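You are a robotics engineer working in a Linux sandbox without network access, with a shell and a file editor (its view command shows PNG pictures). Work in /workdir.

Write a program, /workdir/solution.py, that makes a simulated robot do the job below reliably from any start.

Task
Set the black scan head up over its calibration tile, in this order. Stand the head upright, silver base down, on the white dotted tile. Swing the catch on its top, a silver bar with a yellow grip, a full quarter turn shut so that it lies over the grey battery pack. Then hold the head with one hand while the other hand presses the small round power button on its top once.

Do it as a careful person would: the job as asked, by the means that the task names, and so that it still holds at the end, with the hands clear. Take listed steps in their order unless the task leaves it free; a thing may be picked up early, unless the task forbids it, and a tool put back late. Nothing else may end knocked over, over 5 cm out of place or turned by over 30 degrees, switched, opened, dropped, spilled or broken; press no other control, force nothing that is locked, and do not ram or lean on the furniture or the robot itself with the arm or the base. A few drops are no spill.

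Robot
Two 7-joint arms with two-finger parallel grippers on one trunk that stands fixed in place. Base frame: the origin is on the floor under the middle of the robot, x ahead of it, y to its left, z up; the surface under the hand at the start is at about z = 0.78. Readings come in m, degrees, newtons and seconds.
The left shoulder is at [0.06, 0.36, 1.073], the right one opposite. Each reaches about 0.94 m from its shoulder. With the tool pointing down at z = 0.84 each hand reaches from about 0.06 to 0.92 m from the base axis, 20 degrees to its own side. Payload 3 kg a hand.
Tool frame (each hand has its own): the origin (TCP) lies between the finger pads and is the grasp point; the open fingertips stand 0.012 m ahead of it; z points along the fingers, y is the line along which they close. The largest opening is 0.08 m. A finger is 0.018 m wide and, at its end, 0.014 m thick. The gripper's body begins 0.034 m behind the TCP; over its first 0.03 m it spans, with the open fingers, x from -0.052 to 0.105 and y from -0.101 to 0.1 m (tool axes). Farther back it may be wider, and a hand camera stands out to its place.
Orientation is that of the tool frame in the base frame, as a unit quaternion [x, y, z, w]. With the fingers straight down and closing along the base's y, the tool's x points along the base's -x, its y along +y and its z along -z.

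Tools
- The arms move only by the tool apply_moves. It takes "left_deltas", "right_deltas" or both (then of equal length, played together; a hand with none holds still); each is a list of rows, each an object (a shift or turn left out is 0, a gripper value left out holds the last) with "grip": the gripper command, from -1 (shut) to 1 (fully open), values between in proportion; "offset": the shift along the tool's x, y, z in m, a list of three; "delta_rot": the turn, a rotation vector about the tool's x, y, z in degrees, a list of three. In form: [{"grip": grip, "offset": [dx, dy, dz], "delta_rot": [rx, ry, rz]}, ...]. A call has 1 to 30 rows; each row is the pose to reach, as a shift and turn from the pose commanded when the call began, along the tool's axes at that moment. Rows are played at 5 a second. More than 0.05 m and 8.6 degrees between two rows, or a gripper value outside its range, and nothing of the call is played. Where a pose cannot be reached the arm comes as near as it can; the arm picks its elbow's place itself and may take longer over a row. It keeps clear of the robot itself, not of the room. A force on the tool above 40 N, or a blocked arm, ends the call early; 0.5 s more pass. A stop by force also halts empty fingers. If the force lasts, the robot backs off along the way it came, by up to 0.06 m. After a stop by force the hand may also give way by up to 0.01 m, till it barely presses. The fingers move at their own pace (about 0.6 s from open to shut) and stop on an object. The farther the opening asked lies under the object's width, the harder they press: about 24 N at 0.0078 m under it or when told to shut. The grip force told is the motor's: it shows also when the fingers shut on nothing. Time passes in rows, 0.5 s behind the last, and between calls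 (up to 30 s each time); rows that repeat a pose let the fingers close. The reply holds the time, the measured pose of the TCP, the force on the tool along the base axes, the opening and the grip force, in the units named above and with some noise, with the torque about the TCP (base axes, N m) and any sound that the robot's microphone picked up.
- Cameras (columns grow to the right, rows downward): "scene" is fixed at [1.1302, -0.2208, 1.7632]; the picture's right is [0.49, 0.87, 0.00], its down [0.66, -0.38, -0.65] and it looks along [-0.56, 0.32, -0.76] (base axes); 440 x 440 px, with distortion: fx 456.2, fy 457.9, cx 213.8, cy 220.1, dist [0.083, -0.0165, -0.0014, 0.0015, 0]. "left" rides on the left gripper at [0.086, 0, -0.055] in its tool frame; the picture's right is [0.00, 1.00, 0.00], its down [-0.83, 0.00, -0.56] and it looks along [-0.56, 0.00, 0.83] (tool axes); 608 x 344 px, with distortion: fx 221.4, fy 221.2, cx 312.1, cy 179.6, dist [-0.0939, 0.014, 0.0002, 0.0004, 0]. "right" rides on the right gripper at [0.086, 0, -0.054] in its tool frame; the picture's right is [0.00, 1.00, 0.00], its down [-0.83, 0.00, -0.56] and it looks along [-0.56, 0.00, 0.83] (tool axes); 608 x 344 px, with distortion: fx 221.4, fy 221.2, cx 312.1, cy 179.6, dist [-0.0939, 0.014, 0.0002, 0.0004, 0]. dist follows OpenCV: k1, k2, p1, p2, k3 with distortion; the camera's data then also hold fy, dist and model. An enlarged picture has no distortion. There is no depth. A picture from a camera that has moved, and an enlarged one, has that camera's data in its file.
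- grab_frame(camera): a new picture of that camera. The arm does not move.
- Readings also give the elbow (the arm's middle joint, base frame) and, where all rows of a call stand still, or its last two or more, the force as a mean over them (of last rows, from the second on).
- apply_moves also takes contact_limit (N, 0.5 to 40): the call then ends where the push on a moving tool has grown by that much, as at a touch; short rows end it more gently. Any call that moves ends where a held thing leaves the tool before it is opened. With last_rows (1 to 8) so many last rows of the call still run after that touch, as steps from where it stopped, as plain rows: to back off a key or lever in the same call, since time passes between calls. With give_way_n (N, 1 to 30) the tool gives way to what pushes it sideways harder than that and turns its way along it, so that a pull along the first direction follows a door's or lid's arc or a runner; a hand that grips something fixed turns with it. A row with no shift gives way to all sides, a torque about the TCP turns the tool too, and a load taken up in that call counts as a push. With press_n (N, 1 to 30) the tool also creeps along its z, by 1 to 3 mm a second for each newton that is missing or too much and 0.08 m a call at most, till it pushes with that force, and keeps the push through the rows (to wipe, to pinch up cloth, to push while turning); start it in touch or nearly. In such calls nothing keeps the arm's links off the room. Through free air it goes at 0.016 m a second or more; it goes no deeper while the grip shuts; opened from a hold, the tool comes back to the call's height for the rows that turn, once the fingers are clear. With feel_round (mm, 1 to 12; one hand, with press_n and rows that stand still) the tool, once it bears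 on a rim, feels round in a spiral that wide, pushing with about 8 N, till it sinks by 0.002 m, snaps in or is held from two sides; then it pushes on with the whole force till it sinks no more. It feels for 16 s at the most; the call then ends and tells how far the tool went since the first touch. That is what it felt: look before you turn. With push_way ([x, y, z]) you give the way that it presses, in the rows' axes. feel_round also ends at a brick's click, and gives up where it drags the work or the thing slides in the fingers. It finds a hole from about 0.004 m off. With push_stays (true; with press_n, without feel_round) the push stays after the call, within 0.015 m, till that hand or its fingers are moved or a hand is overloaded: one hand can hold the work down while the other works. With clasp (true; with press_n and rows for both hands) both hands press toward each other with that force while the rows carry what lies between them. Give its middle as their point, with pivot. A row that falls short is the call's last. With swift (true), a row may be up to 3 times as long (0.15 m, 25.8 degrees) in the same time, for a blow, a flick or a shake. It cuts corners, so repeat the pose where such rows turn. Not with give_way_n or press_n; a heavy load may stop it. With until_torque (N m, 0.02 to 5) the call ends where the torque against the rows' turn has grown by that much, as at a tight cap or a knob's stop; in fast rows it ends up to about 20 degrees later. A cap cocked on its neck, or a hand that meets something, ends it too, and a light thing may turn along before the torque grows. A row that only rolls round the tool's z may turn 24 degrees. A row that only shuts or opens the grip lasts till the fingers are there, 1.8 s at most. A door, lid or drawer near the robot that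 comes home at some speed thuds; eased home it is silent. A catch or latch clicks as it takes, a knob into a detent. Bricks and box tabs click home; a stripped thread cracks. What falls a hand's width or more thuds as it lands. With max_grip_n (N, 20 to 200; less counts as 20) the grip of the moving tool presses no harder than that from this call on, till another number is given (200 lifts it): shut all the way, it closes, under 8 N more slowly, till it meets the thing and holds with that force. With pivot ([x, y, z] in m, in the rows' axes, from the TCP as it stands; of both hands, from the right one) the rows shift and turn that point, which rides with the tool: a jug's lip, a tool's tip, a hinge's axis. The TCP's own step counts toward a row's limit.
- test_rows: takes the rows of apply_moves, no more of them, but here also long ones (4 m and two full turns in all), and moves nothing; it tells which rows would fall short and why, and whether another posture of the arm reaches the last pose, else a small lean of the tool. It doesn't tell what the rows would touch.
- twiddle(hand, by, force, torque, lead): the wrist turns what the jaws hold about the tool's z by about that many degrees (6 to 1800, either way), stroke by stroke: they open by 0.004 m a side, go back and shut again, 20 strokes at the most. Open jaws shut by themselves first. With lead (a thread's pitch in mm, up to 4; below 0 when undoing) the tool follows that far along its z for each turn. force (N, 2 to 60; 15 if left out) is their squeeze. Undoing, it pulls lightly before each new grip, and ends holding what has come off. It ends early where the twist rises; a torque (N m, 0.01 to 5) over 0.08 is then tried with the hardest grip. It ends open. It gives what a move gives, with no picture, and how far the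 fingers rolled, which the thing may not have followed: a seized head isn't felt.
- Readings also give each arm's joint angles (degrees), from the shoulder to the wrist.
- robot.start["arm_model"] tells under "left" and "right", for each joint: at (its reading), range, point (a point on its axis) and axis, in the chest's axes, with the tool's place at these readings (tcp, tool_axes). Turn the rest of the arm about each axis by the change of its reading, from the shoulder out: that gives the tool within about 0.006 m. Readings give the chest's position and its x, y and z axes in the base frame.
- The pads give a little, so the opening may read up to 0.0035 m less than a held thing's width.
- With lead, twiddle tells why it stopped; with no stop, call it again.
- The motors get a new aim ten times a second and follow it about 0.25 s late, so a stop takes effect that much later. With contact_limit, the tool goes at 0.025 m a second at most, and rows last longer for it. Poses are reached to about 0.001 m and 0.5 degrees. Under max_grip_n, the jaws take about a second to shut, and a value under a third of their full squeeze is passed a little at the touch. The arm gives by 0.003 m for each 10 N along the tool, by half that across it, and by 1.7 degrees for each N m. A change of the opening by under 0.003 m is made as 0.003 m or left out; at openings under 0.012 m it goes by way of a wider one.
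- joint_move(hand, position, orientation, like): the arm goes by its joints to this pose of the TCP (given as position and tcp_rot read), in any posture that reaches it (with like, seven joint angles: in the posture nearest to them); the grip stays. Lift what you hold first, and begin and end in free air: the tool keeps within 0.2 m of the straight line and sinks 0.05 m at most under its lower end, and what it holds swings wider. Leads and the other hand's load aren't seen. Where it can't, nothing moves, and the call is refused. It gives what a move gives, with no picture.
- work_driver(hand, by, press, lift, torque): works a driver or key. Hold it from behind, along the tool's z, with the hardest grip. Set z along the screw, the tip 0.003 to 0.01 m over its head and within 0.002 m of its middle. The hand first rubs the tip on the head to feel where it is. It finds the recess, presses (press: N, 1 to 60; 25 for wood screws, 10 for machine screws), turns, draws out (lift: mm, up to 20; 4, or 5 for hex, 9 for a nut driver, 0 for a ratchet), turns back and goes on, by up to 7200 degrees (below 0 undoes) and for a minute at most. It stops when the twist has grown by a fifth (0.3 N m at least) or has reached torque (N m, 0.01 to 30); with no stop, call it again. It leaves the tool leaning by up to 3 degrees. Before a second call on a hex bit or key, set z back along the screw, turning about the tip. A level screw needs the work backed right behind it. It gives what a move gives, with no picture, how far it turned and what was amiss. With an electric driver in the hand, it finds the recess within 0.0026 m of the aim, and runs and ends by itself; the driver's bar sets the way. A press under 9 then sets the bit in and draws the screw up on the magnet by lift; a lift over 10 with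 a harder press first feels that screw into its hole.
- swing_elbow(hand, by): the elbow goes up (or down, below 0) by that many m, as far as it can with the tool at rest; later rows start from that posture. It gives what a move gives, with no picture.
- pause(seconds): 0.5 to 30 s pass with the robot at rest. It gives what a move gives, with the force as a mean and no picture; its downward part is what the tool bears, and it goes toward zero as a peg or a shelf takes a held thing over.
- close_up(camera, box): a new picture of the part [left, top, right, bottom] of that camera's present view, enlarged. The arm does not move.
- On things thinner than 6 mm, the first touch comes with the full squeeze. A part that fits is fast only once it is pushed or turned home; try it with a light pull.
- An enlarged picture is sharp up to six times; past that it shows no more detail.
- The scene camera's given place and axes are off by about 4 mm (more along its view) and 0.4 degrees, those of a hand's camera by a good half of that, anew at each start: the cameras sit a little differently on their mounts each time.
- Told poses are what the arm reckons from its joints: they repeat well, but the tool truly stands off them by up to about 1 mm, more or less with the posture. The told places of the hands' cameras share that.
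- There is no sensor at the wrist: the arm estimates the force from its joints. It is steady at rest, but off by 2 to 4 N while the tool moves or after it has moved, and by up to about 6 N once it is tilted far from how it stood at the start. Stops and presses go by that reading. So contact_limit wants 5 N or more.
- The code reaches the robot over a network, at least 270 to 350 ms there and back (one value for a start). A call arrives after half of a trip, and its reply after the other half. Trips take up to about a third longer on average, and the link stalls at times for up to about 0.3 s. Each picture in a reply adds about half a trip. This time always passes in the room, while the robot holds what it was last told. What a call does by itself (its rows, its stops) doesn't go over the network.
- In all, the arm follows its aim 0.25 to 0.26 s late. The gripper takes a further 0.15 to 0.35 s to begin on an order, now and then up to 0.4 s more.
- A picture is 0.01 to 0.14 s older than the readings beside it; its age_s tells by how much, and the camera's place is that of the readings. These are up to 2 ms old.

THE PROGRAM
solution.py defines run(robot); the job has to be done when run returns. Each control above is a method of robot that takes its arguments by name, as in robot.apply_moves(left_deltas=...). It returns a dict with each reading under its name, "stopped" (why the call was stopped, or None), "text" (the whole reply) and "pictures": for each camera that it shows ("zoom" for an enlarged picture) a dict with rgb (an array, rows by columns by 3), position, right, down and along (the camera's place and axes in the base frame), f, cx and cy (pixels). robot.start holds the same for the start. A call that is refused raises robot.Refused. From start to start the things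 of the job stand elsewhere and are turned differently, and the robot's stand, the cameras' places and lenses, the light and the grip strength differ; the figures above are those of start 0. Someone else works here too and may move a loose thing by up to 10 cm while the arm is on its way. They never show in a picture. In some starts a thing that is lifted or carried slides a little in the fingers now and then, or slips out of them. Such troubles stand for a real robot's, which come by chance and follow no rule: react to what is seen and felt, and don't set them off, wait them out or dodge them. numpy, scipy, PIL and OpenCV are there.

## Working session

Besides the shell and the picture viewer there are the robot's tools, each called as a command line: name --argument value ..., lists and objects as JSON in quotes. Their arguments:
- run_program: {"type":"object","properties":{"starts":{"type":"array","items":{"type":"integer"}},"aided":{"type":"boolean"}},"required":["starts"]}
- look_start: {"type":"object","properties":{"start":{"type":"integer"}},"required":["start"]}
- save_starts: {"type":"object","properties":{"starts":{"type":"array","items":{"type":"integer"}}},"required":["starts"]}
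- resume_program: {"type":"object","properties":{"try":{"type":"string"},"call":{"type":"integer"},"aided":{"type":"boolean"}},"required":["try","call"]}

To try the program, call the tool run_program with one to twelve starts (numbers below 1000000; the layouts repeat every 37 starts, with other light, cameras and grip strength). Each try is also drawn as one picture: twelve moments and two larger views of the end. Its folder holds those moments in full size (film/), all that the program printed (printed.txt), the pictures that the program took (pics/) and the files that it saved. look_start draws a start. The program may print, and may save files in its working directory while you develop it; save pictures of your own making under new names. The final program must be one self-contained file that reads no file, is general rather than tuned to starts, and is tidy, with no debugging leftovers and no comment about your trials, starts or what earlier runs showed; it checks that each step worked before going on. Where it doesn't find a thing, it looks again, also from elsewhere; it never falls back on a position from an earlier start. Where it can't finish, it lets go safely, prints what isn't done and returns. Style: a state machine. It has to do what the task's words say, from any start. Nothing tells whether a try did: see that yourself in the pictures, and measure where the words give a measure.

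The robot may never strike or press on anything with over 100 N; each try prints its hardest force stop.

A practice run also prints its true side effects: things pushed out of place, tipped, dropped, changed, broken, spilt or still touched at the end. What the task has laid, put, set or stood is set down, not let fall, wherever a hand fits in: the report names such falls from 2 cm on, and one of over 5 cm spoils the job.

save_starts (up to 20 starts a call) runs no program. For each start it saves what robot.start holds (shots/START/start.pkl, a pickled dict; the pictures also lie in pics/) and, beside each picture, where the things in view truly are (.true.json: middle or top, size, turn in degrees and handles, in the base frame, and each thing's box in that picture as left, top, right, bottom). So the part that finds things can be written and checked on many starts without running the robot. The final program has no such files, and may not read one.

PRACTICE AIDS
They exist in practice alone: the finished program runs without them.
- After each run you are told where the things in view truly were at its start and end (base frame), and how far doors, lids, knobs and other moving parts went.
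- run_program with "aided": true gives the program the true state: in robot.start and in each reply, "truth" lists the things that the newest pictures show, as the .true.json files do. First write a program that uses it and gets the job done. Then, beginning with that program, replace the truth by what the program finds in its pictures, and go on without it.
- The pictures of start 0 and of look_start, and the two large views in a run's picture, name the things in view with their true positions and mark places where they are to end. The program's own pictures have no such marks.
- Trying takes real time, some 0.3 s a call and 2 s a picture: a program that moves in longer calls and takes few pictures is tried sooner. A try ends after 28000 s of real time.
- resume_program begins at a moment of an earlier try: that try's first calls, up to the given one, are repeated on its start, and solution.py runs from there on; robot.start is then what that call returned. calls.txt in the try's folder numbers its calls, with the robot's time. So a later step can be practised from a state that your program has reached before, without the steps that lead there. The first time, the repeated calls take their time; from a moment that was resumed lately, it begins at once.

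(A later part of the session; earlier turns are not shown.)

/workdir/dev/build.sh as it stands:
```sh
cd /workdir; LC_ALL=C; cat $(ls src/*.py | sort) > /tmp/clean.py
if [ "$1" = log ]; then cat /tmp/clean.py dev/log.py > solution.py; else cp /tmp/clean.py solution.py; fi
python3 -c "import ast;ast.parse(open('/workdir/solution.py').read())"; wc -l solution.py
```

```bash
cd /workdir && cat src/e_hands.py src/e_z_eyes.py; ls runs/066_start355 runs/066_start355/pics | head -80
```

```text
# ---------------------------------------------------------------- moving the hands

class Hands:
    """Moves the hands, and keeps what they were last told and what they last read."""

    def __init__(self, robot):
        self.robot, self.reply = robot, robot.start
        self.aim = {hand: self.pose(hand) for hand in HANDS}
        self.clicks = 0

    def read(self, hand, name):
        return self.reply[f"{hand}_{name}"]

    def pose(self, hand):
        return pose(self.read(hand, "position"), Rotation.from_quat(self.read(hand, "tcp_rot")).as_matrix())

    def holds_body(self, hand):
        return abs(self.read(hand, "opening") - BODY_WIDTH) < 5 * MM and self.read(hand, "grip_force") > 8

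    def is_aloft(self, hand):
        return self.pose(hand)[2, 3] > ALOFT_Z - 0.04

    def rows(self, hand, poses):
        """Rows for the poses, whose turns go on growing beyond a half turn."""
        rows, turn = [], np.zeros(3)
        for change in inverse(self.aim[hand]) @ np.array(poses):
            last, turn = turn, Rotation.from_matrix(change[:3, :3]).as_rotvec(degrees=True)
            if np.linalg.norm(turn - last) > 180:
                turn *= 1 - 360 / np.linalg.norm(turn)
            rows.append({"offset": change[:3, 3].tolist(), "delta_rot": turn.tolist()})
        return rows

    def play(self, hand, steps, grip=None, **options):
        """Play poses as rows; tells whether a touch or the like stopped them."""
        for first in range(0, len(steps), 30):
            part = steps[first:first + 30]
            rows = [row if grip is None else {**row, "grip": grip} for row in self.rows(hand, part)]
            self.reply = self.robot.apply_moves(**{f"{hand}_deltas": rows}, **options)
            self.clicks += sum(line.startswith("heard") and "click" in line for line in self.reply["text"].splitlines())
            stopped = bool(self.reply["stopped"])
            astray = stopped or "press_n" in options or "out of reach" in self.reply["text"]
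            self.aim[hand] = self.pose(hand) if astray else part[-1]
            if stopped:
                return True
        return False

    def feel(self, hand, poses, speed=0.2, **options):
        """Go through the poses; tells whether the hand was stopped on the way."""
        return self.play(hand, in_steps(self.aim[hand], poses, speed / 5, min(8, 70 * speed)), **options)

    def go(self, hand, poses, speed=0.2, **options):
        """Go through the poses, which must succeed."""
        if self.feel(hand, poses, speed, **options):
            raise Trouble(f"the {hand} hand was stopped: {self.reply['stopped']}")
        if np.linalg.norm(self.pose(hand)[:3, 3] - poses[-1][:3, 3]) > 0.015:
            self.aim[hand] = self.pose(hand)
            raise Trouble(f"the {hand} hand fell short")

    def edge_up(self, hand, frame):
        """Go the last bit to a pose slowly, ready to stop at a touch."""
        if self.feel(hand, [frame], contact_limit=8) and np.linalg.norm(self.aim[hand][:3, 3] - frame[:3, 3]) > 4 * MM:
            raise Trouble(f"the {hand} hand met something on its way")

    def test(self, hand, poses):
        verdict = self.robot.test_rows(**{f"{hand}_deltas": self.rows(hand, poses[:30])})["text"]
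        if "every row is in reach" not in verdict:
            raise Trouble(f"the {hand} arm cannot go that way: {verdict}")

    def grip(self, hand, value, **options):
        self.play(hand, [self.aim[hand]] * 2, value, **options)
        return self.read(hand, "opening")

    def swing(self, hand, frame, posture):
        """Go by the joints, which is safe only high above the bench."""
        if not self.is_aloft(hand):
            raise Trouble(f"the {hand} hand is too low to swing")
        try:
            self.reply = self.robot.joint_move(hand=hand, position=frame[:3, 3].tolist(), like=posture.tolist(),
                                               orientation=Rotation.from_matrix(frame[:3, :3]).as_quat().tolist())
        except self.robot.Refused as refusal:
            raise Trouble(f"the {hand} arm cannot swing there: {refusal}")
        self.aim[hand] = self.pose(hand)
        if self.reply["stopped"]:
            raise Trouble(f"the {hand} arm was stopped: {self.reply['stopped']}")

# ---------------------------------------------------------------- looking

@dataclass
class Sighting:
    """A thing's pose and how far off the camera was; for the head, also its catch and its display."""
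    pose: np.ndarray
    distance: float
    angle: float = None
    lit: bool = None


class Eyes:
    """Finds the head and the tile in the cameras' pictures."""

    def __init__(self, robot, hands):
        self.robot = robot
        self.errors = {hand: mount_error(View(robot.start["pictures"][hand]), hands.pose(hand)) for hand in HANDS}

    def view(self, camera, reply=None):
        """A new picture, or the one in a reply."""
        picture = (reply or self.robot.grab_frame(camera=camera))["pictures"][camera]
        return View(picture, self.errors.get(camera, np.zeros(3)) @ View(picture).axes)

    def closer(self, camera, view, point, radius):
        """A view that is fine enough round the point, or None if that is out of sight."""
        box = view.box(point, radius)
        if box is None:
            return None
        if view.grain(point) < 1.1 * MM:
            return view
        return View(self.robot.close_up(camera=camera, box=box)["pictures"]["zoom"], view.shift)

    def head(self, camera, view, area, expected, angle, heights=(BENCH_Z, BENCH_Z + TILE_HEIGHT)):
        """Look for the head where it is expected, if anywhere, and then in an area (centre, radius)."""
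        guesses = [guess for score, guess in guess_heads(view, *area, np.mean(heights))[:3] if score > 0.45]
        for guess in guesses if expected is None else [expected, *guesses]:
            close = self.closer(camera, view, placed(guess, [0, 0, 0.15]), 0.11)
            for _ in range(2 if close else 0):
                guess, share = standing_head(close, guess, angle, heights)
                seen = catch_angle(close, guess, angle) if share > 0.3 else None
                if seen is None:
                    break
                if share > 0.85:
                    return Sighting(guess, close.distance(guess), seen, display_lit(close, guess, seen))
                angle = seen
        return None

    def tile(self, camera, view, area, expected):
        """Look for the tile in an area, and then where it is expected, if anywhere."""
        guesses = [guess for score, guess in guess_tiles(view, *area, False)[:2] if score > 0.5]
        if expected is not None and all(apart(expected, guess) > 0.02 for guess in guesses):
            guesses.append(expected)
        for guess in guesses:
            close = self.closer(camera, view, placed(guess, [0, 0, TILE_HEIGHT]), 0.1)
            fine = close and guess_tiles(close, guess[:3, 3], 0.025, True)
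            if fine:
                tile, share = fit_tile(close, fine[0][1])
                if share > 0.7:
                    return Sighting(tile, close.distance(tile))
        return None
runs/066_start355:
calls.txt
film
film.png
pics
printed.txt
solution.py

runs/066_start355/pics:
000_left.json
000_left.png
000_right.json
000_right.png
000_scene.json
000_scene.png
001_zoom.json
001_zoom.png
002_zoom.json
002_zoom.png
003_zoom.json
003_zoom.png
010_left.json
010_left.png
012_left.json
012_left.png
022_left.json
022_left.png
031_right.json
031_right.png
033_right.json
033_right.png
039_right.json
039_right.png
050_left.json
050_left.png
051_right.json
051_right.png
052_scene.json
052_scene.png
053_zoom.json
053_zoom.png
054_zoom.json
054_zoom.png
055_zoom.json
055_zoom.png
061_right.json
061_right.png
064_right.json
064_right.png
070_right.json
070_right.png
072_right.json
072_right.png
073_left.json
073_left.png
075_zoom.json
075_zoom.png
076_right.json
076_right.png
079_right.json
079_right.png
083_right.json
083_right.png
090_right.json
090_right.png
097_left.json
097_left.png
106_left.json
106_left.png
112_left.json
112_left.png
114_left.json
114_left.png
131_left.json
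131_left.png
```

```bash
cd /workdir && cat src/d_plan.py; cat src/b_z_bench.py
```

```text
# ---------------------------------------------------------------- ways of doing each step

CARRY_GRIP = tool(np.array([10, 0, 129.5]) * MM, 180, 60, True)
HIGHEST_GRIP, FOREMOST_GRIP = 142 * MM, 35 * MM
CARRY_Z = BENCH_Z + 28 * MM
CARRY_SPEED = 0.035  # slow, so that the hand does not drag the head along if that slips out
BODY_SQUEEZE = 0.45  # holds the body with full force, but is too wide to seize the pack
ABOVE_HEAD = BENCH_Z + 0.235
HOLD_GRIPS = [tool(np.array([-65, 0, 124]) * MM, 0, pitch, True) for pitch in (20, 35, 50)]
HOLD_LOOK = tool(np.array([-110, 0, 225]) * MM, 0, 45, True)
CATCH_GRIPS = [tool(np.array([-6, 0, 195]) * MM, heading, pitch, True)
               for heading in (0, 180) for pitch in (105, 90, 75, 60, 45)]
CATCH_OVERSHOOT = 2.5
NEARLY_SHUT = 12
PUSHER = tool(np.array([-63, 0, 18]) * MM, 0, 57, False)
PUSH_RADIUS = 0.15
FLATTEST_DRAG = 46  # flatter fingers touch with their smooth sides instead of their pads
LEEWAY, TURN_LEEWAY = 0.036, 15
CAREFUL, FAIR, BOLD = 1.0, 0.6, 0.25


def backed(frame, distance):
    return frame @ pose((0, 0, -distance))


def over(frame):
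    """The pose lifted so far that the hand is above a head, wherever that stands."""
    return raised(frame, max(ABOVE_HEAD - frame[2, 3], 0))


def tip_at(point, heading, pitch, camera_up):
    """The tool pose with the lower edge of the fingertips on a point."""
    return tool(point, heading, pitch, camera_up) @ pose(np.array([9 if camera_up else -9, 0, -12]) * MM)


# The fingers lie flat, so that their smooth sides press the button in one even stroke.
PRESS_SLANTS = ((40, True), (40, False), (30, True), (30, False), (20, True))
PRESS_POSES = [press for press in (tip_at(BUTTON, heading, *slant) for heading in range(90, 271, 30)
                                   for slant in PRESS_SLANTS) if gap_to_head(hand_balls(press), np.eye(4)) > 12 * MM]


def easiest(ways):
    return min((way for way in ways if way), key=lambda way: way.cost, default=None)


def carry_poses(start, goal, turn):
    """Look, grip, lift and carry, set down, draw back, look."""
    carried = [frame @ CARRY_GRIP for frame in glide(at_height(start, CARRY_Z), at_height(goal, CARRY_Z), turn)]
    return [backed(start @ CARRY_GRIP, 0.12), start @ CARRY_GRIP, *carried, goal @ CARRY_GRIP,
            goal @ moved(CARRY_GRIP, [0.06, 0, 0.035]), backed(goal @ CARRY_GRIP, 0.12)]


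def slide_poses(start, goal, grip):
    """Look, come near, grip the pack end, slide the head over the bench, draw back, look."""
    return [*hold_poses(start, grip), *[frame @ grip for frame in glide(start, goal)[1:-1]],
            *hold_poses(goal, grip)[::-1]]


def catch_poses(head, angle, grip):
    """Look, straddle the yellow grip, turn it shut, draw back."""
    turning = [catch_frame(head, part) @ grip for part in np.linspace(angle, -CATCH_OVERSHOOT, 9)]
    return [raised(backed(turning[0], 0.06), 0.04), *turning, raised(backed(turning[-1], 0.06), 0.04)]


def hold_poses(head, grip):
    """Look, come near, grip the pack end."""
    return [head @ HOLD_LOOK, head @ backed(grip, 0.05), head @ grip]


def press_poses(head, press):
    """Wait, hover, press the button."""
    return [over(head @ backed(press, 0.06)), raised(head @ press, 0.015), raised(head @ press, -0.008)]


def drag_poses(tile, goal, touch):
    """Look, touch the tile, drag it, look."""
    dragged = [frame @ touch for frame in glide(tile, goal)]
    return [over(backed(dragged[0], 0.06)), *dragged, over(backed(dragged[-1], 0.06))]


def curve(turn):
    """Where a pushed tile gets to on the tightest curve that it follows."""
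    radius = PUSH_RADIUS * np.sign(turn)
    return level(y=radius, yaw=turn) @ level(y=-radius)


def push_poses(side, length, turn):
    """Look, come down behind a side of the tile, push it straight on and round a curve, draw back, look."""
    behind, track = moved(PUSHER, [-0.03, 0, 0]), [side @ level(length) @ curve(part * turn) for part in (0, 0.5, 1)]
    look = moved(behind, [-0.04, 0, 0])
    return [over(side @ look), raised(side @ behind, 0.03), side @ behind, side @ PUSHER,
            *[frame @ PUSHER for frame in track], raised(track[-1] @ behind, 0.01), over(track[-1] @ look)]


@dataclass
class Plan:
    """Where the tile and the head are to stand, where the tile is to end, and the way of the next step."""
    tile: np.ndarray
    head: np.ndarray
    home: np.ndarray
    care: float
    cost: float
    way: Way


class Planner:
    """Finds ways for the steps, and a stand for the head at which all of them can be done."""

    def __init__(self, arms, bench):
        self.arms, self.bench = arms, bench
        self.failures = []

    def way(self, hand, poses, heads, care, **choice):
        """A way through the poses that begins and ends aloft, unless its like has failed twice."""
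        arm = self.arms[hand]
        poses = [arm.aloft(poses[0]), *poses, arm.aloft(poses[-1])]
        if sum(old.hand == hand and all(abs(old.poses[k] - poses[k]).max() < 0.04 for k in (2, -3))
               for old in self.failures) >= 2:
            return None
        way = arm.way(poses, heads, care)
        neighbour = SHOULDER_BALLS + [*self.arms[other_than(hand)].shoulder, 0]
        if way is None or gap_between(np.vstack(way.balls), neighbour) < 0.01 * care:
            return None
        way.choice = choice
        return way

    def park(self, hand, target, other):
        """A way to a pose from which the hand watches the target, clear of the other hand's way."""
        arm, options = self.arms[hand], []
        for reach, outward, rise in ((0.36, 0, 0.22), (0.3, 5, 0.36), (0.3, 40, 0.36)):
            position = arm.shoulder + reach * unit(outward * np.sign(arm.shoulder[1])) + [0, 0, rise]
            line = target[:3, 3] - position
            pitch = min(34 + np.degrees(np.arctan2(-line[2], np.hypot(*line[:2]))), 90)
            way = arm.way([tool(position, bearing(line), pitch, False)], [], BOLD)
            if way:
                options.append((min(gap_between(way.balls[0], np.vstack(other.balls)), 0.08), way))
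        return best_of(options) if options else None

    def carriers(self, head, care):
        """The hands that can take the head up from a pose, or set it down there."""
        return {hand for hand, arm in self.arms.items()
                if arm.reaches([backed(head @ CARRY_GRIP, 0.12), head @ CARRY_GRIP], care)}

    def can_hold(self, head, care):
        """A quick test of whether one hand reaches the pack end and the other the button."""
        return any(self.arms[presser].spare(head @ PRESS_POSES).max() > 0
                   and any(self.arms[holder].reaches(hold_poses(head, grip), care) for grip in HOLD_GRIPS)
                   for holder, presser in (HANDS, HANDS[::-1]))

    def carry(self, start, goal, care):
        if not self.bench.is_free(start, goal, 0.03 + 0.04 * care):
            return None
        turn = wrap(yaw_of(goal) - yaw_of(start))
        turns = [turn] if abs(turn) < 100 else [turn, turn - 360 * np.sign(turn)]
        return easiest(self.way(hand, carry_poses(start, goal, turn), glide(start, goal, turn), care,
                                step="carry", goal=goal, turn=turn) for hand in HANDS for turn in turns)

    def slide(self, start, goal, care):
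        return easiest(self.way(hand, slide_poses(start, goal, grip), glide(start, goal), care,
                                step="slide", goal=goal, grip=grip) for hand in HANDS for grip in HOLD_GRIPS)

    def catch(self, head, angle, care):
        return easiest(self.way(hand, catch_poses(head, angle, grip), [head], care, grip=grip)
                       for hand in HANDS for grip in CATCH_GRIPS)

    def press(self, head, care):
        """The cost and the ways of the hand that holds and of the hand that presses, or None."""
        pairs = []
        for holder, presser in (HANDS, HANDS[::-1]):
            holds = [self.way(holder, hold_poses(head, grip), [head], care, grip=grip) for grip in HOLD_GRIPS]
            holds = [hold for hold in holds if hold]
            for press in PRESS_POSES if holds else []:
                way = self.way(presser, press_poses(head, press), [head], care, press=press)
                for hold in holds if way else []:
                    gap = gap_between(hold.balls_at(-2), np.vstack(way.balls))
                    if gap > 0.02 + 0.01 * care:
                        pairs.append((hold.cost + way.cost + 2 * np.exp(-gap / 0.03), hold, way))
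        return min(pairs, key=lambda pair: pair[0], default=None)

    def drags(self, tile, goal, care):
        """All ways to drag the tile to a goal, the easiest first; the farthest is first tugged by its corner."""
        nearer, ways = moved(tile, 0.06 * unit(bearing(goal[:3, 3] - tile[:3, 3]))), []
        for hand, arm in self.arms.items():
            ahead = bearing(tile[:3, 3] - arm.shoulder) - yaw_of(tile)
            corner = -0.054 * unit(ahead // 90 * 90 + 45)
            for heading in ahead + np.array([0, -35, 35]):
                for cost, point, pitch, spread, end in ((0.0, 0, 60, 0.3, goal),
                                                        (0.5, -0.025 * unit(heading), FLATTEST_DRAG, 0.3, goal),
                                                        (2.0, corner, FLATTEST_DRAG, -1, nearer)):
                    touch = tip_at(point + np.array([0, 0, TILE_HEIGHT]), heading, pitch, True)
                    way = self.way(hand, drag_poses(tile, end, touch), [], care,
                                   step="drag", goal=end, touch=touch, spread=spread)
                    if way:
                        way.cost += cost
                        ways.append(way)
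        return sorted([way for way in ways if way.choice["goal"] is goal] or ways, key=lambda way: way.cost)

    def push(self, tile, home, head, care):
        """A way to push the tile home by a side along which the head lies, or None.

        The tile only runs square to that side; if it lies turned too far, a last curve turns it back.
        """
        twist = wrap(yaw_of(home) - yaw_of(tile))
        turn = twist - np.clip(twist, -TURN_LEEWAY, TURN_LEEWAY)

        def way_home(side):
            return placed(inverse(side), home[:3, 3]) - curve(turn)[:3, 3]

        side = tile @ level(yaw=90 * round(bearing(placed(inverse(tile), home[:3, 3])) / 90))
        if abs(wrap(yaw_of(head) - yaw_of(side) - 90, 180)) > 12 - 8 * care:
            return None
        side = side @ level(yaw=np.clip(bearing(way_home(side)), -4, 4))
        ahead, aside, _ = way_home(side)
        if not self.bench.is_free(side, side @ level(-0.095), 0.04 + 0.012 * care):
            return None
        for short in (0, 0.012, 0.024):
            if np.hypot(short, aside) < LEEWAY - 0.01 * care and ahead > short:
                poses, goal = push_poses(side, ahead - short, turn), side @ level(ahead - short) @ curve(turn)
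                way = easiest(self.way(hand, poses, [], care, side=side, goal=goal) for hand in HANDS)
                if way:
                    way.cost += 30 * short
                    return way
        return None

    def shut_and_push(self, tile, home, head, angle, care):
        """The cost of shutting the catch at a stand and of pushing the tile home, or None."""
        ways = [self.push(tile, home, head, care)] if apart(tile, home) > LEEWAY else []
        if all(ways) and angle > 0:
            ways.append(self.catch(head, angle, care))
        return sum(way.cost for way in ways) if all(ways) else None

    def will_do(self, tile, home, head, angle):
        """Whether the rest of the job can be done where the head now stands."""
        return self.shut_and_push(tile, home, head, angle, BOLD) is not None and bool(self.press(head, BOLD))

    def is_sure(self, tile, home, head, angle, care):
        """Whether a stand will still do if the head is set down a little askew, or turns along with its catch."""
        return all(self.will_do(tile, home, head @ level(yaw=stray), angle)
                   for stray in (-CATCH_OVERSHOOT - 4 * care, 3 * care))

    def spots(self, tile, home):
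        """Lists of places for the tile, from where it lies to ever farther from home, with their costs."""
        yield 0.0, [tile]
        inward = bearing(sum(arm.shoulder for arm in self.arms.values()) / 2 - home[:3, 3])
        yield 1.0, [moved(home, 0.028 * unit(inward + aside)) for aside in (-50, -25, 0, 25, 50)]
        for cost, turns in ((2.0, (0, -10, 10, -20, 20)), (4.0, (-32, 32, -44, 44))):
            for length in np.arange(0.06, 0.75, 0.03):
                yield cost + 3 * length, [
                    home @ level(yaw=quarter + turn) @ level(length, yaw=-quarter)
                    for turn in turns for quarter in range(0, 360, 90)
                    if abs(wrap(yaw_of(home) + quarter + turn - inward)) < 70]

    def keep_to(self, plan, head, tile, home, angle):
        """The plan's next step from how things now stand, or None if that has become too hard."""
        spot = tile if apart(tile, plan.tile) < 0.012 else plan.tile
        goal, care = spot @ inverse(plan.tile) @ plan.head, max(0.6 * plan.care, BOLD)
        ways = Search(self, head, tile, care).direct(head, spot, goal)
        if ways and self.is_sure(spot, home, goal, angle, care / 2):
            return Plan(spot, goal, home, plan.care, plan.cost, ways[0])
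        return None

    def aside(self, head, tile):
        """A plan that only carries the head well away from where it stands, or None."""
        for care in (CAREFUL, FAIR, BOLD):
            for effort, stop in Search(self, head, tile, care).stops if self.carriers(head, care) else []:
                way = apart(head, stop) > 0.22 and self.carriers(stop, care) and self.carry(head, stop, care)
                if way:
                    return Plan(tile, stop, tile, care, effort, way)
        return None

    def choose(self, head, tile, homes, angle):
        """The plan with the least moving about and the least strain, or None. The tile may end at any home."""
        for care in (CAREFUL, FAIR, BOLD):
            search = Search(self, head, tile, care)
            for home in homes:
                plan = search.best_plan(home, angle)
                if plan:
                    return plan
        return None


class Search:
    """The search for ways to bring the head and the tile from where they are to a stand."""

    def __init__(self, planner, head, tile, care):
        self.planner, self.head, self.tile, self.care = planner, head, tile, care
        self.known = {}

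    def once(self, method, *poses):
        """What a method of the planner gives for these poses, worked out only the first time."""
        key = (method.__name__, np.array(poses).tobytes())
            self.known[key] = method(*poses, self.care)

    def direct(self, head, spot, goal):
        """The ways that drag the tile to its spot, if need be, and carry the head onto it; or None."""
        ways = []
        if spot is not self.tile:
            if gap_to_line(head, self.tile, spot) < 0.135 + 0.015 * self.care:
                return None
            ways.append(next((way for way in self.once(self.planner.drags, self.tile, spot)
                              if gap_to_head(np.vstack(way.balls), head) > 0.02 + 0.015 * self.care), None))
        if all(ways):
            ways.append(self.planner.carry(head, goal, self.care))
        return ways if all(ways) else None

    @cached_property
    def stops(self):
        """Free poses at which the head may be put by, the handiest first."""
        head, shifts = self.head, grid(*[np.arange(-300, 301, 60)] * 2)
        places = [level(*(head[:2, 3] + shift), BENCH_Z, yaw_of(head)) for shift in shifts]
        stops = [(apart(head, place) + abs(turn) / 700, place @ level(yaw=turn)) for place in places
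                 if self.planner.bench.is_bare(head, place, 0.08) for turn in range(-150, 151, 30)]
        return sorted(stops, key=lambda stop: stop[0])

    def by_stop(self, spot, goal):
        """The like, with the head first carried or slid to a stop, to be gripped anew there."""
        planner, head, tile = self.planner, self.head, self.tile
        placers = self.once(planner.carriers, goal)
        found = []
        for effort, stop in self.stops:
            if (gap_to_line(stop, tile, spot) < 0.15 or abs(wrap(yaw_of(goal) - yaw_of(stop))) > 120
                    or not placers & self.once(planner.carriers, stop)):
                continue
            first = self.once(planner.carriers, head) and self.once(planner.carry, head, stop)
            if (not first and head[2, 3] < BENCH_Z + 0.005
                    and gap_to_line(tile, head, stop) > min(0.13, apart(head, tile) - 0.005)):
                first = self.once(planner.slide, head, stop)
            rest = first and self.direct(stop, spot, goal)
            if rest:
                found.append((1.0 + effort + first.cost + sum(way.cost for way in rest), first))
            if len(found) == 6:
                break
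        return min(found, key=lambda route: route[0], default=None)

    def plans(self, spots, home, angle):
        """Plans for the given places of the tile, from the most promising on."""
        planner, trials = self.planner, []
        for spot in spots:
            if spot is not self.tile and not planner.bench.is_bare(self.tile, spot, 0.06):
                continue
            for turn in range(0, 360, 15 if apart(spot, home) < LEEWAY else 90):
                goal = spot @ level(z=TILE_HEIGHT, yaw=turn + CATCH_OVERSHOOT)
                if self.once(planner.carriers, goal) and planner.can_hold(goal, self.care):
                    cost = planner.shut_and_push(spot, home, goal, angle, self.care)
                    if cost is not None:
                        ways = self.direct(self.head, spot, goal)
                        route = ways and (sum(way.cost for way in ways), ways[0])
                        trials.append((cost + abs(wrap(yaw_of(spot) - yaw_of(home))) / 50, route, spot, goal))
        for cost, route, spot, goal in sorted(trials, key=lambda trial: trial[0] + (trial[1] or [2])[0]):
            pair = planner.press(goal, self.care)
            sure = pair and planner.is_sure(spot, home, goal, angle, self.care)
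            route = sure and (route or self.by_stop(spot, goal))
            if route:
                yield Plan(spot, goal, home, self.care, cost + pair[0] + route[0], route[1])

    def best_plan(self, home, angle):
        """The cheapest plan from the nearest places for the tile that allow one, or None."""
        plans, rounds = [], 0
        for cost, spots in self.planner.spots(self.tile, home):
            if plans and (rounds == 2 or cost + 1 > min(plan.cost for plan in plans)):
                break
            rounds += bool(plans)
            for plan in islice(self.plans(spots, home, angle), 2):
                plan.cost += cost
                plans.append(plan)
        return min(plans, key=lambda plan: plan.cost, default=None)


class Bench:
    """A map of where the bench top is bare, from the hands' views; the scene's fills in round the head."""
    CELL = 0.01

    def __init__(self, views, head, tile):
        points = plane(WORK_AREA[0], 0.9, self.CELL, BENCH_Z)
        to_head, to_tile = (np.linalg.norm(points[..., :2] - frame[:2, 3], axis=-1) for frame in (head, tile))
        votes, shaded = np.zeros(to_head.shape), to_tile < 0.095
        for camera, view in views:
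            colours = np.log(view.sample(cv2.medianBlur(view.rgb, 3), points) + 10)
            behind = hidden(points.reshape(-1, 3), view.eye, head, HEAD_HULL + [[-0.025], [0.025]])
            behind = behind.reshape(votes.shape)
            seen = ~np.isnan(colours[..., 0]) & (to_tile > 0.095) & ~behind
            near = seen & (np.minimum(to_head, to_tile) < 0.2)
            if near.sum() < 100:
                continue
            light = np.nan_to_num(colours.mean(-1))
            usual = np.median(colours[near & (light >= np.median(light[near]))], axis=0)
            tint = abs(colours - usual - (light - usual.mean())[..., None]).max(-1)
            streak = light - ndimage.median_filter(light, 7) > 0.18
            bare = ((light - usual.mean() > -0.7) & (ndimage.morphological_gradient(light, 3) < 0.6)
                    & ~ndimage.binary_dilation(seen & (streak | (tint > 0.1))))
            votes += seen * np.where(bare, 1, -0.6) * (1 if camera in HANDS else 0.1 * (to_head < 0.3))
            shaded |= behind & (camera in HANDS)
        bare = ndimage.median_filter((votes > 0) | ((votes == 0) & shaded), 3)
        blots = ndimage.label(~bare)[0]
        shadow_specks = (np.bincount(blots.ravel())[blots] <= 12) & (to_head < 0.17)
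        bare |= shadow_specks
        enclosed = ndimage.distance_transform_edt(ndimage.distance_transform_edt(~bare) < 7) > 8
        self.not_bare, self.things = points[~bare][:, :2], points[~bare & enclosed][:, :2]

    @staticmethod
    def misses(cells, start, end, radius):
        """Whether a disc misses the cells all the way, or comes no nearer to them than where it starts."""
        at_start = gaps_to_line(cells, start, start).min(initial=1) - Bench.CELL / 2
        return bool(gaps_to_line(cells, start, end).min(initial=1) > min(radius, max(at_start, radius / 2)))

    def is_bare(self, start, end, radius):
        return self.misses(self.not_bare, start, end, radius)

    def is_free(self, start, end, radius):
        """Like is_bare, but the disc may pass beyond the bench's edge."""
        return self.misses(self.things, start, end, radius)
```

```bash
cd /workdir && cp solution.py /tmp/solution_clean.py && cat > solution.py <<'EOF'
import numpy as np
def run(robot):
    s = robot.start
    for k in s:
        if k.startswith(("right_", "left_")) or k in ("text","stopped","clock"):
            print(k, s[k])
    r = robot.grab_frame(camera="scene")
    for t in r.get("truth", []):
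        print(t)
    r = robot.grab_frame(camera="right")
    r = robot.grab_frame(camera="left")
EOF
```

```text
(no output)
```

resume_program --try "066_start355" --call 31 --aided true

```text
start 355: the program ran to its end; ended at 74 s after 3 calls; force stops 1, the hardest at 40 N; side effects: pack catch is still touched; picture: runs/068_start355/film.png
truly, at the start (base frame, m): black scan head middle [0.906, -0.09, 0.868], turned -51.0 degrees; calibration tile middle [0.655, 0.066, 0.788], turned 6.0 degrees; pack catch lever middle [0.898, -0.099, 0.964], turned to 90.0 degrees (shut 0.0, open 90.0); scan head power button middle [0.952, -0.116, 0.923], slid to -0.0 (shut 0.0, open 0.002)
truly, at the end (base frame, m): black scan head middle [0.613, -0.127, 0.868], turned -84.0 degrees; calibration tile middle [0.655, 0.066, 0.788], turned 6.0 degrees; pack catch lever middle [0.6, -0.127, 0.964], turned to 76.7 degrees (shut 0.0, open 90.0); scan head power button middle [0.637, -0.173, 0.923], slid to -0.0 (shut 0.0, open 0.002); battery pack middle [0.608, -0.089, 0.939], turned -84.0 degrees; wire brush middle [0.612, -0.336, 0.8], turned 139.0 degrees; marker pen middle [0.707, -0.283, 0.789], turned 147.0 degrees; large go gauge pin middle [0.866, -0.343, 0.817], turned 135.0 degrees; red thread cap middle [1.036, -0.089, 0.796], turned -141.0 degrees
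truly, parts that move: pack catch lever turns from 0 (shut) to 90 (open) degrees: 90 at the start, 76.7 to 90 on the way, 76.7 at the end; scan head power button slides from 0 (shut) to 2 (open) mm: -0 at the start, -0 to -0 on the way, -0 at the end; emergency stop button slides from 0 (shut) to 8 (open) mm: 0 at the start, 0 to 0 on the way, 0 at the end; far clamp lever turns from 0 (shut) to 90 (open) degrees: 0 at the start, 0 to 0 on the way, 0 at the end

clock 71.9
left_position [0.4203, 0.36, 1.2927]
left_tcp_rot [0.433, 0.901, -0.008, 0.016]
left_ft_force [-0.4, 0.3, 1.2]
left_wrist_torque [-0.2, 0.03, 0.06]
left_opening 0.0801
left_grip_force 0.2
left_joint angles [2.6, -33.9, -2.4, 118.8, 0.3, 93.8, -50.7]
left_elbow [-0.0471, 0.368, 1.381]
right_position [0.6158, -0.1253, 0.9416]
right_tcp_rot [0.637, 0.724, 0.171, -0.199]
right_ft_force [-2.0, -0.6, -0.9]
right_wrist_torque [0.02, -0.1, -0.26]
right_opening 0.0722
right_grip_force 3.2
right_joint angles [54.7, 23.7, -41.6, 115.2, 57.1, 58.1, 62.0]
right_elbow [0.211, -0.242, 1.3381]
{'name': 'black scan head', 'centre': [0.613, -0.127, 0.868], 'size': [0.163, 0.108, 0.177], 'yaw': -84.0, 'tilt': 0, 'foot_top_z': [0.78, 0.957]}
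{'name': 'calibration tile', 'centre': [0.655, 0.066, 0.788], 'size': [0.1, 0.1, 0.016], 'yaw': 6.0, 'tilt': 0, 'foot_top_z': [0.78, 0.796]}
{'name': 'pack catch lever', 'centre': [0.6, -0.127, 0.964], 'handles': [[0.61, -0.128, 0.969]], 'moves': 'turns', 'axis': [0.0, 0.0, 1.0], 'pivot': [0.613, -0.129, 0.959], 'now': 76.7, 'shut_open': [0.0, 90.0]}
{'name': 'scan head power button', 'centre': [0.637, -0.173, 0.923], 'handles': [[0.637, -0.173, 0.924]], 'moves': 'slides', 'axis': [0.0, 0.0, -1.0], 'now': -0.0, 'shut_open': [0.0, 0.002]}
{'name': 'battery pack', 'centre': [0.608, -0.089, 0.939], 'size': [0.065, 0.046, 0.034], 'yaw': -84.0, 'tilt': 0, 'foot_top_z': [0.922, 0.956]}
{'name': 'wire brush', 'centre': [0.612, -0.336, 0.8], 'size': [0.266, 0.03, 0.04], 'yaw': 139.0, 'tilt': 0, 'foot_top_z': [0.78, 0.82], 'handles': [[0.669, -0.386, 0.813]]}
{'name': 'marker pen', 'centre': [0.707, -0.283, 0.789], 'size': [0.135, 0.02, 0.018], 'yaw': 147.0, 'tilt': 0, 'foot_top_z': [0.78, 0.798]}
{'name': 'large go gauge pin', 'centre': [0.866, -0.343, 0.817], 'size': [0.018, 0.016, 0.066], 'yaw': 135.0, 'tilt': 0, 'foot_top_z': [0.784, 0.85]}
{'name': 'large no-go gauge pin', 'centre': [0.829, -0.381, 0.817], 'size': [0.018, 0.016, 0.066], 'yaw': 155.0, 'tilt': 0, 'foot_top_z': [0.784, 0.85]}
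{'name': 'medium go gauge pin', 'centre': [0.791, -0.418, 0.817], 'size': [0.018, 0.016, 0.066], 'yaw': 175.0, 'tilt': 0, 'foot_top_z': [0.784, 0.85]}
{'name': 'small go gauge pin', 'centre': [0.753, -0.456, 0.817], 'size': [0.018, 0.016, 0.066], 'yaw': -165.0, 'tilt': 0, 'foot_top_z': [0.784, 0.85]}
{'name': 'red thread cap', 'centre': [1.036, -0.089, 0.796], 'size': [0.019, 0.019, 0.02], 'yaw': -141.0, 'tilt': 0, 'foot_top_z': [0.786, 0.806]}
```

resume_program --try "066_start355" --call 30 --aided true

```text
start 355: the program ran to its end; ended at 71 s after 3 calls; force stops 0; side effects: scan head is still touched; picture: runs/069_start355/film.png
truly, at the start (base frame, m): black scan head middle [0.906, -0.09, 0.868], turned -51.0 degrees; calibration tile middle [0.655, 0.066, 0.788], turned 6.0 degrees; pack catch lever middle [0.898, -0.099, 0.964], turned to 90.0 degrees (shut 0.0, open 90.0); scan head power button middle [0.952, -0.116, 0.923], slid to -0.0 (shut 0.0, open 0.002)
truly, at the end (base frame, m): black scan head middle [0.607, -0.149, 0.896], turned -81.0 degrees; calibration tile middle [0.655, 0.066, 0.788], turned 6.0 degrees; pack catch lever middle [0.595, -0.152, 0.992], turned to 90.0 degrees (shut 0.0, open 90.0); battery pack middle [0.601, -0.111, 0.966], turned -81.0 degrees; wire brush middle [0.612, -0.336, 0.8], turned 139.0 degrees; marker pen middle [0.707, -0.283, 0.789], turned 147.0 degrees; large go gauge pin middle [0.866, -0.343, 0.817], turned 135.0 degrees
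truly, parts that move: pack catch lever turns from 0 (shut) to 90 (open) degrees: 90 at the start, 90 to 90 on the way, 90 at the end; scan head power button slides from 0 (shut) to 2 (open) mm: -0 at the start, -0 to -0 on the way, -0 at the end; emergency stop button slides from 0 (shut) to 8 (open) mm: 0 at the start, 0 to 0 on the way, 0 at the end; far clamp lever turns from 0 (shut) to 90 (open) degrees: 0 at the start, 0 to 0 on the way, 0 at the end
stopped None
text taken
clock 69.0
left_position [0.4203, 0.36, 1.2925]
left_tcp_rot [0.433, 0.901, -0.008, 0.015]
left_ft_force [0.3, 1.0, 0.8]
left_wrist_torque [-0.12, -0.04, 0.11]
left_opening 0.0801
left_grip_force 0.0
left_joint angles [2.6, -33.9, -2.4, 118.8, 0.3, 93.8, -50.7]
left_elbow [-0.047, 0.368, 1.381]
right_position [0.6083, -0.1566, 0.9369]
right_tcp_rot [0.627, 0.735, 0.166, -0.199]
right_ft_force [-2.9, 0.2, -18.9]
right_wrist_torque [-0.2, -0.13, -0.19]
right_opening 0.074
right_grip_force 35.2
right_joint angles [54.0, 22.4, -43.4, 117.7, 55.5, 59.1, 58.1]
right_elbow [0.2091, -0.251, 1.3418]
{'name': 'black scan head', 'centre': [0.607, -0.149, 0.896], 'size': [0.163, 0.108, 0.177], 'yaw': -81.0, 'tilt': 0, 'foot_top_z': [0.807, 0.985]}
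{'name': 'calibration tile', 'centre': [0.655, 0.066, 0.788], 'size': [0.1, 0.1, 0.016], 'yaw': 6.0, 'tilt': 0, 'foot_top_z': [0.78, 0.796]}
{'name': 'pack catch lever', 'centre': [0.595, -0.152, 0.992], 'handles': [[0.604, -0.15, 0.996]], 'moves': 'turns', 'axis': [0.0, 0.01, 1.0], 'pivot': [0.607, -0.15, 0.986], 'now': 90.0, 'shut_open': [0.0, 90.0]}
{'name': 'battery pack', 'centre': [0.601, -0.111, 0.967], 'size': [0.065, 0.046, 0.034], 'yaw': -81.0, 'tilt': 0, 'foot_top_z': [0.949, 0.984]}
{'name': 'wire brush', 'centre': [0.612, -0.336, 0.8], 'size': [0.266, 0.03, 0.04], 'yaw': 139.0, 'tilt': 0, 'foot_top_z': [0.78, 0.82], 'handles': [[0.669, -0.386, 0.813]]}
{'name': 'marker pen', 'centre': [0.707, -0.283, 0.789], 'size': [0.135, 0.02, 0.018], 'yaw': 147.0, 'tilt': 0, 'foot_top_z': [0.78, 0.798]}
{'name': 'large no-go gauge pin', 'centre': [0.829, -0.381, 0.817], 'size': [0.018, 0.016, 0.066], 'yaw': 155.0, 'tilt': 0, 'foot_top_z': [0.784, 0.85]}
{'name': 'medium go gauge pin', 'centre': [0.791, -0.418, 0.817], 'size': [0.018, 0.016, 0.066], 'yaw': 175.0, 'tilt': 0, 'foot_top_z': [0.784, 0.85]}
{'name': 'large go gauge pin', 'centre': [0.866, -0.343, 0.817], 'size': [0.018, 0.016, 0.066], 'yaw': 135.0, 'tilt': 0, 'foot_top_z': [0.784, 0.85]}
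{'name': 'small go gauge pin', 'centre': [0.753, -0.456, 0.817], 'size': [0.018, 0.016, 0.066], 'yaw': -165.0, 'tilt': 0, 'foot_top_z': [0.784, 0.85]}
```

```bash
cd /workdir && cp solution.py /tmp/probe.py; sh dev/build.sh; md5sum solution.py; cat runs/066_start353/calls.txt | sed -n 70,140p | tr '\n' ';'; ls runs/066_start353/film; cat dev/sheet2.py
```

```text
1759 solution.py
90ab94423c12c2a6ba2ccfaf6f0119a9  solution.py
70 129.4 s apply_moves;71 130.8 s apply_moves;72 131.2 s grab_frame;73 133.5 s apply_moves;74 133.8 s grab_frame;75 134.7 s grab_frame;76 135.2 s close_up;77 135.8 s grab_frame;78 142.9 s apply_moves;79 143.2 s grab_frame;80 145.7 s apply_moves;81 147.7 s apply_moves;82 148.7 s apply_moves;83 149.0 s grab_frame;84 152.9 s apply_moves;85 154.9 s apply_moves;86 158.4 s apply_moves;87 159.8 s apply_moves;88 160.1 s grab_frame;89 162.5 s apply_moves;90 167.8 s joint_move;91 172.2 s joint_move;92 172.5 s test_rows;93 174.7 s apply_moves;94 175.0 s grab_frame;95 177.0 s apply_moves;96 179.0 s apply_moves;97 180.7 s apply_moves;98 186.3 s apply_moves;99 187.9 s apply_moves;100 189.7 s apply_moves;101 190.0 s grab_frame;102 193.1 s apply_moves;103 197.8 s joint_move;104 198.2 s test_rows;105 200.7 s apply_moves;106 201.1 s grab_frame;107 203.9 s apply_moves;108 204.3 s grab_frame;109 205.8 s apply_moves;110 208.4 s apply_moves;111 209.8 s apply_moves;112 212.2 s joint_move;113 212.5 s test_rows;114 214.3 s apply_moves;115 216.1 s apply_moves;116 220.3 s apply_moves;117 223.4 s apply_moves;118 225.2 s apply_moves;119 227.7 s joint_move;120 229.3 s apply_moves;121 231.5 s apply_moves;122 231.8 s grab_frame;123 234.2 s apply_moves;124 236.7 s joint_move;125 237.0 s test_rows;126 240.8 s apply_moves;127 242.9 s apply_moves;128 249.5 s apply_moves;129 254.1 s apply_moves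;130 254.4 s grab_frame;131 254.9 s grab_frame;132 255.4 s grab_frame;133 256.2 s close_up;134 256.8 s close_up;135 257.7 s close_up;136 258.3 s close_up;137 259.3 s close_up;138 259.9 s close_up;139 260.7 s close_up;00_0s.png
01_25s.png
02_51s.png
03_63s.png
04_80s.png
05_97s.png
06_116s.png
07_143s.png
08_172s.png
09_198s.png
10_234s.png
11_261s.png
import glob,cv2,numpy as np,re,sys
d=sys.argv[1]; a,b=int(sys.argv[2]),int(sys.argv[3])
fs=[f for f in sorted(glob.glob('/workdir/runs/%s/pics/*.png'%d)) if a<=int(f.split('/')[-1][:3])<=b and (len(sys.argv)>4 or re.search(r'_(left|right)',f))]
ims=[]
for f in fs:
    im=cv2.resize(cv2.imread(f),(400,226)); cv2.putText(im,f.split('/')[-1][:-4],(4,16),0,.5,(0,255,255),1); ims.append(im)
while len(ims)%4: ims.append(ims[0]*0)
cv2.imwrite('/workdir/dev/v.png',np.vstack([np.hstack(ims[i:i+4]) for i in range(0,len(ims),4)]))
```

View /workdir/runs/066_start353/film.png

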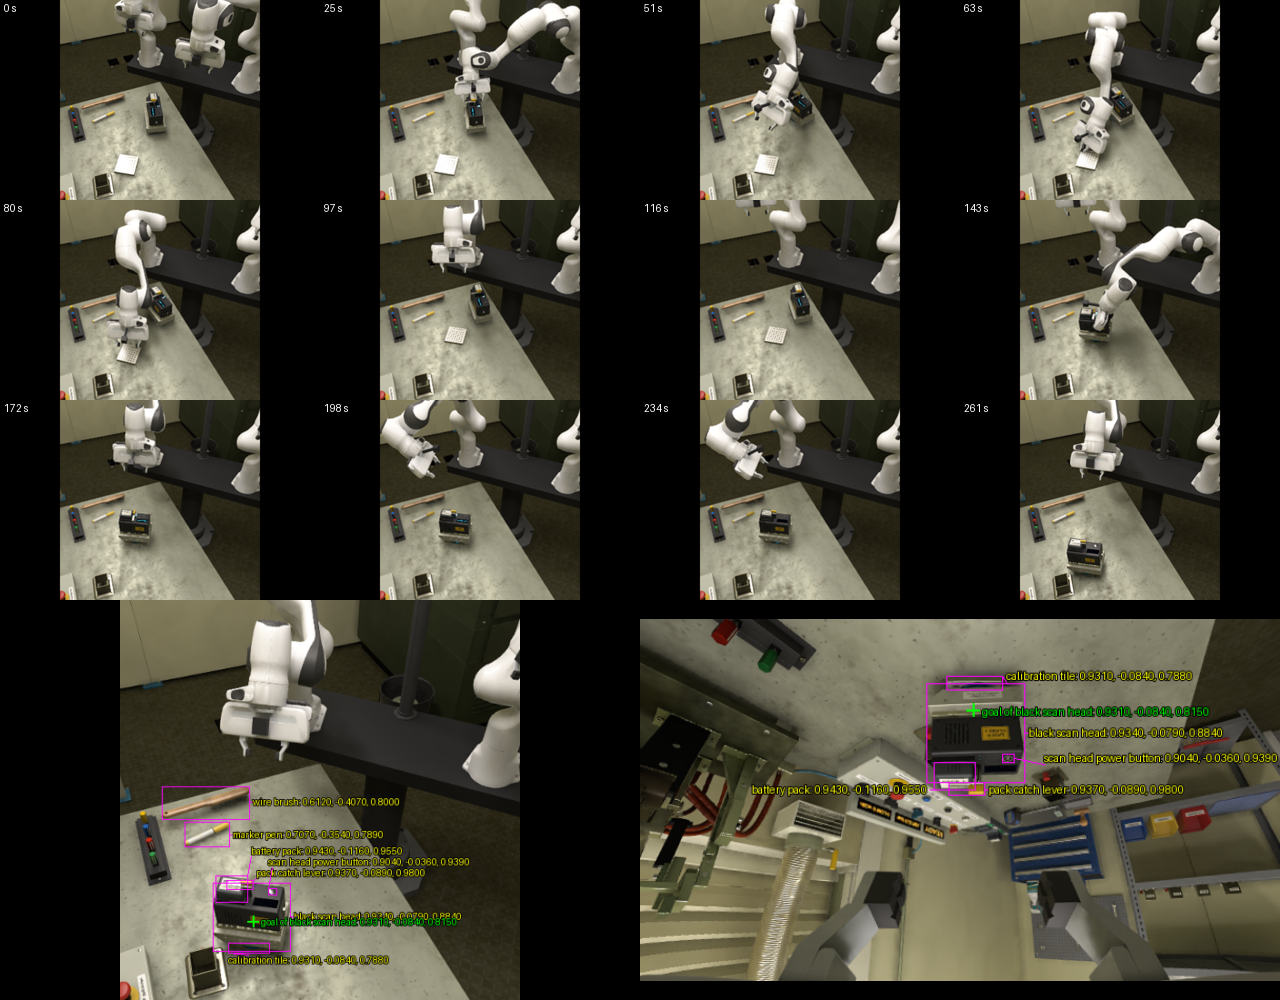

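```bash
cd /workdir && cat > solution.py <<'EOF'
def run(robot):
    s = robot.start
    for k in s:
        if k.endswith(("position", "ft_force", "opening", "grip_force")) or k in ("stopped","clock"):
            print(k, s[k])
EOF
```

```text
(no output)
```

resume_program --try "066_start353" --call 53

```text
start 353: the program ran to its end; ended at 97 s after 0 calls; force stops 1, the hardest at 40 N; side effects: calibration tile was pushed out of place; picture: runs/070_start353/film.png
truly, at the start (base frame, m): black scan head middle [0.628, -0.065, 0.868], turned 31.0 degrees; calibration tile middle [0.931, -0.084, 0.788], turned -77.0 degrees; pack catch lever middle [0.635, -0.075, 0.964], turned to 90.0 degrees (shut 0.0, open 90.0); scan head power button middle [0.66, -0.024, 0.923], slid to -0.0 (shut 0.0, open 0.002); battery pack middle [0.595, -0.085, 0.939], turned 31.0 degrees
truly, at the end (base frame, m): black scan head middle [0.55, -0.066, 0.868], turned 38.0 degrees; calibration tile middle [0.754, -0.122, 0.788], turned -78.0 degrees; pack catch lever middle [0.559, -0.074, 0.964], turned to 90.0 degrees (shut 0.0, open 90.0); scan head power button middle [0.577, -0.021, 0.923], slid to -0.0 (shut 0.0, open 0.002); battery pack middle [0.52, -0.089, 0.939], turned 37.0 degrees; marker pen middle [0.707, -0.354, 0.789], turned 147.0 degrees; wire brush middle [0.612, -0.407, 0.8], turned 139.0 degrees
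truly, parts that move: pack catch lever turns from 0 (shut) to 90 (open) degrees: 90 at the start, 90 to 90 on the way, 90 at the end; scan head power button slides from 0 (shut) to 2 (open) mm: -0 at the start, -0 to -0 on the way, -0 at the end; emergency stop button slides from 0 (shut) to 8 (open) mm: 0 at the start, 0 to 0 on the way, 0 at the end; far clamp lever turns from 0 (shut) to 90 (open) degrees: 0 at the start, 0 to 0 on the way, 0 at the end; near clamp lever turns from 0 (shut) to 90 (open) degrees: 0 at the start, 0 to 0 on the way, 0 at the end
stopped None
clock 97.2
left_position [0.4204, 0.3597, 1.2934]
left_ft_force [0.7, 0.1, 0.6]
left_opening 0.0801
left_grip_force 0.0
right_position [0.6495, -0.1594, 1.151]
right_ft_force [0.2, -0.9, -1.6]
right_opening 0.0801
right_grip_force 0.0
chest position [0.0002, -0.0002, 1.0731]
```

resume_program --try "066_start353" --call 89

```text
start 353: the program ran to its end; ended at 163 s after 0 calls; force stops 0; side effects: calibration tile was pushed out of place; picture: runs/071_start353/film.png
truly, at the start (base frame, m): black scan head middle [0.628, -0.065, 0.868], turned 31.0 degrees; calibration tile middle [0.931, -0.084, 0.788], turned -77.0 degrees; pack catch lever middle [0.635, -0.075, 0.964], turned to 90.0 degrees (shut 0.0, open 90.0); scan head power button middle [0.66, -0.024, 0.923], slid to -0.0 (shut 0.0, open 0.002); battery pack middle [0.595, -0.085, 0.939], turned 31.0 degrees
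truly, at the end (base frame, m): black scan head middle [0.757, -0.118, 0.884], turned 106.0 degrees; calibration tile middle [0.754, -0.122, 0.788], turned -78.0 degrees; pack catch lever middle [0.768, -0.113, 0.98], turned to 90.0 degrees (shut 0.0, open 90.0); scan head power button middle [0.725, -0.076, 0.939], slid to -0.0 (shut 0.0, open 0.002); battery pack middle [0.767, -0.154, 0.955], turned 105.0 degrees
truly, parts that move: pack catch lever turns from 0 (shut) to 90 (open) degrees: 90 at the start, 90 to 90 on the way, 90 at the end; scan head power button slides from 0 (shut) to 2 (open) mm: -0 at the start, -0 to -0 on the way, -0 at the end
stopped None
clock 162.5
left_position [0.6529, -0.0042, 1.1603]
left_ft_force [1.5, -1.2, 0.3]
left_opening 0.0801
left_grip_force 0.0
right_position [0.4207, -0.3598, 1.2925]
right_ft_force [1.0, 1.0, 0.1]
right_opening 0.0801
right_grip_force 0.0
chest position [0.0002, -0.0003, 1.0731]
```

```bash
cd /workdir && sh dev/build.sh; md5sum solution.py
```

```text
1759 solution.py
90ab94423c12c2a6ba2ccfaf6f0119a9  solution.py
```

```bash
cd /workdir && cat > solution.py <<'EOF'
def run(robot):
    s = robot.start
    for k in s:
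        if k.endswith(("t_position", "ft_force", "opening", "grip_force")) or k in ("stopped","clock", "text"):
            print(k, s[k])
EOF
```

```text
(no output)
```

resume_program --try "066_start353" --call 29

```text
start 353: the program ran to its end; ended at 61 s after 0 calls; force stops 1, the hardest at 40 N; side effects: calibration tile is still touched; picture: runs/072_start353/film.png
truly, at the start (base frame, m): black scan head middle [0.628, -0.065, 0.868], turned 31.0 degrees; calibration tile middle [0.931, -0.084, 0.788], turned -77.0 degrees; pack catch lever middle [0.635, -0.075, 0.964], turned to 90.0 degrees (shut 0.0, open 90.0); scan head power button middle [0.66, -0.024, 0.923], slid to -0.0 (shut 0.0, open 0.002); battery pack middle [0.595, -0.085, 0.939], turned 31.0 degrees
truly, at the end (base frame, m): black scan head middle [0.566, -0.061, 0.868], turned 58.0 degrees; calibration tile middle [0.93, -0.086, 0.788], turned -76.0 degrees; pack catch lever middle [0.577, -0.066, 0.964], turned to 90.0 degrees (shut 0.0, open 90.0); scan head power button middle [0.576, -0.01, 0.923], slid to -0.0 (shut 0.0, open 0.002); red thread cap middle [1.036, -0.16, 0.796], turned -141.0 degrees; welded bracket middle [1.068, -0.134, 0.815], turned -141.0 degrees; large go gauge pin middle [0.866, -0.414, 0.817], turned 135.0 degrees; marker pen middle [0.707, -0.354, 0.789], turned 147.0 degrees; emergency stop button middle [1.206, -0.237, 0.87], slid to 0.0 (shut 0.0, open 0.008); large no-go gauge pin middle [0.829, -0.451, 0.817], turned 155.0 degrees; medium go gauge pin middle [0.791, -0.489, 0.817], turned 175.0 degrees; battery pack middle [0.545, -0.093, 0.939], turned 57.0 degrees; far clamp lever middle [1.233,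 -0.337, 0.858], turned to 0.0 degrees (shut 0.0, open 90.0); wire brush middle [0.612, -0.407, 0.8], turned 139.0 degrees; red thread cap middle [1.159, 0.197, 0.796], turned -128.0 degrees; small go gauge pin middle [0.753, -0.527, 0.817], turned -165.0 degrees
truly, parts that move: pack catch lever turns from 0 (shut) to 90 (open) degrees: 90 at the start, 90 to 90 on the way, 90 at the end; scan head power button slides from 0 (shut) to 2 (open) mm: -0 at the start, -0 to -0 on the way, -0 at the end; emergency stop button slides from 0 (shut) to 8 (open) mm: 0 at the start, 0 to 0 on the way, 0 at the end; far clamp lever turns from 0 (shut) to 90 (open) degrees: 0 at the start, 0 to 0 on the way, 0 at the end; near clamp lever turns from 0 (shut) to 90 (open) degrees: 0 at the start, 0 to 0 on the way, 0 at the end
stopped None
text clock: 61.1
left_position: [0.4194, 0.3599, 1.2937]
left_tcp_rot: [0.345, 0.924, -0.056, 0.153]
left_ft_force: [0.0, -0.9, 0.8]
left_mean force: [-0.04, -0.88, 0.68]
left_wrist_torque: [0.2, 0.07, 0.09]
left_opening: 0.0801
left_grip_force: 0.1
left_joint angles: [-4.3, -42.2, -1.9, 128.4, 12.4, 80.9, -47.4]
left_elbow: [-0.091, 0.3511, 1.362]
right_position: [0.9045, -0.1287, 0.8108]
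right_tcp_rot: [0.916, -0.138, 0.373, 0.053]
right_ft_force: [-0.8, -3.7, 14.0]
right_mean force: [-1.44, -3.42, 11.55]
right_wrist_torque: [-0.16, 0.29, -0.07]
right_opening: 0.0003
right_grip_force: 1.1
right_joint angles: [21.9, 74.2, -11.0, 50.0, -39.2, 25.1, -109.2]
right_elbow: [0.3678, -0.2529, 1.081]
right joints allow a turn about the tool's z of: [260.0, -100.0]
chest position: [-0.0005, -0.0001, 1.0731]
chest axes: [[1.0, 0.0, 0.0004], [0.0, 1.0, 0.0], [-0.0004, 0.0, 1.0]]
hardest press of base, trunk or arm so far: 34 N
stops so far: 1, the hardest at 40 N
clock 61.1
left_position [0.4194, 0.3599, 1.2937]
left_ft_force [0.0, -0.9, 0.8]
left_opening 0.0801
left_grip_force 0.1
right_position [0.9045, -0.1287, 0.8108]
right_ft_force [-0.8, -3.7, 14.0]
right_opening 0.0003
right_grip_force 1.1
```

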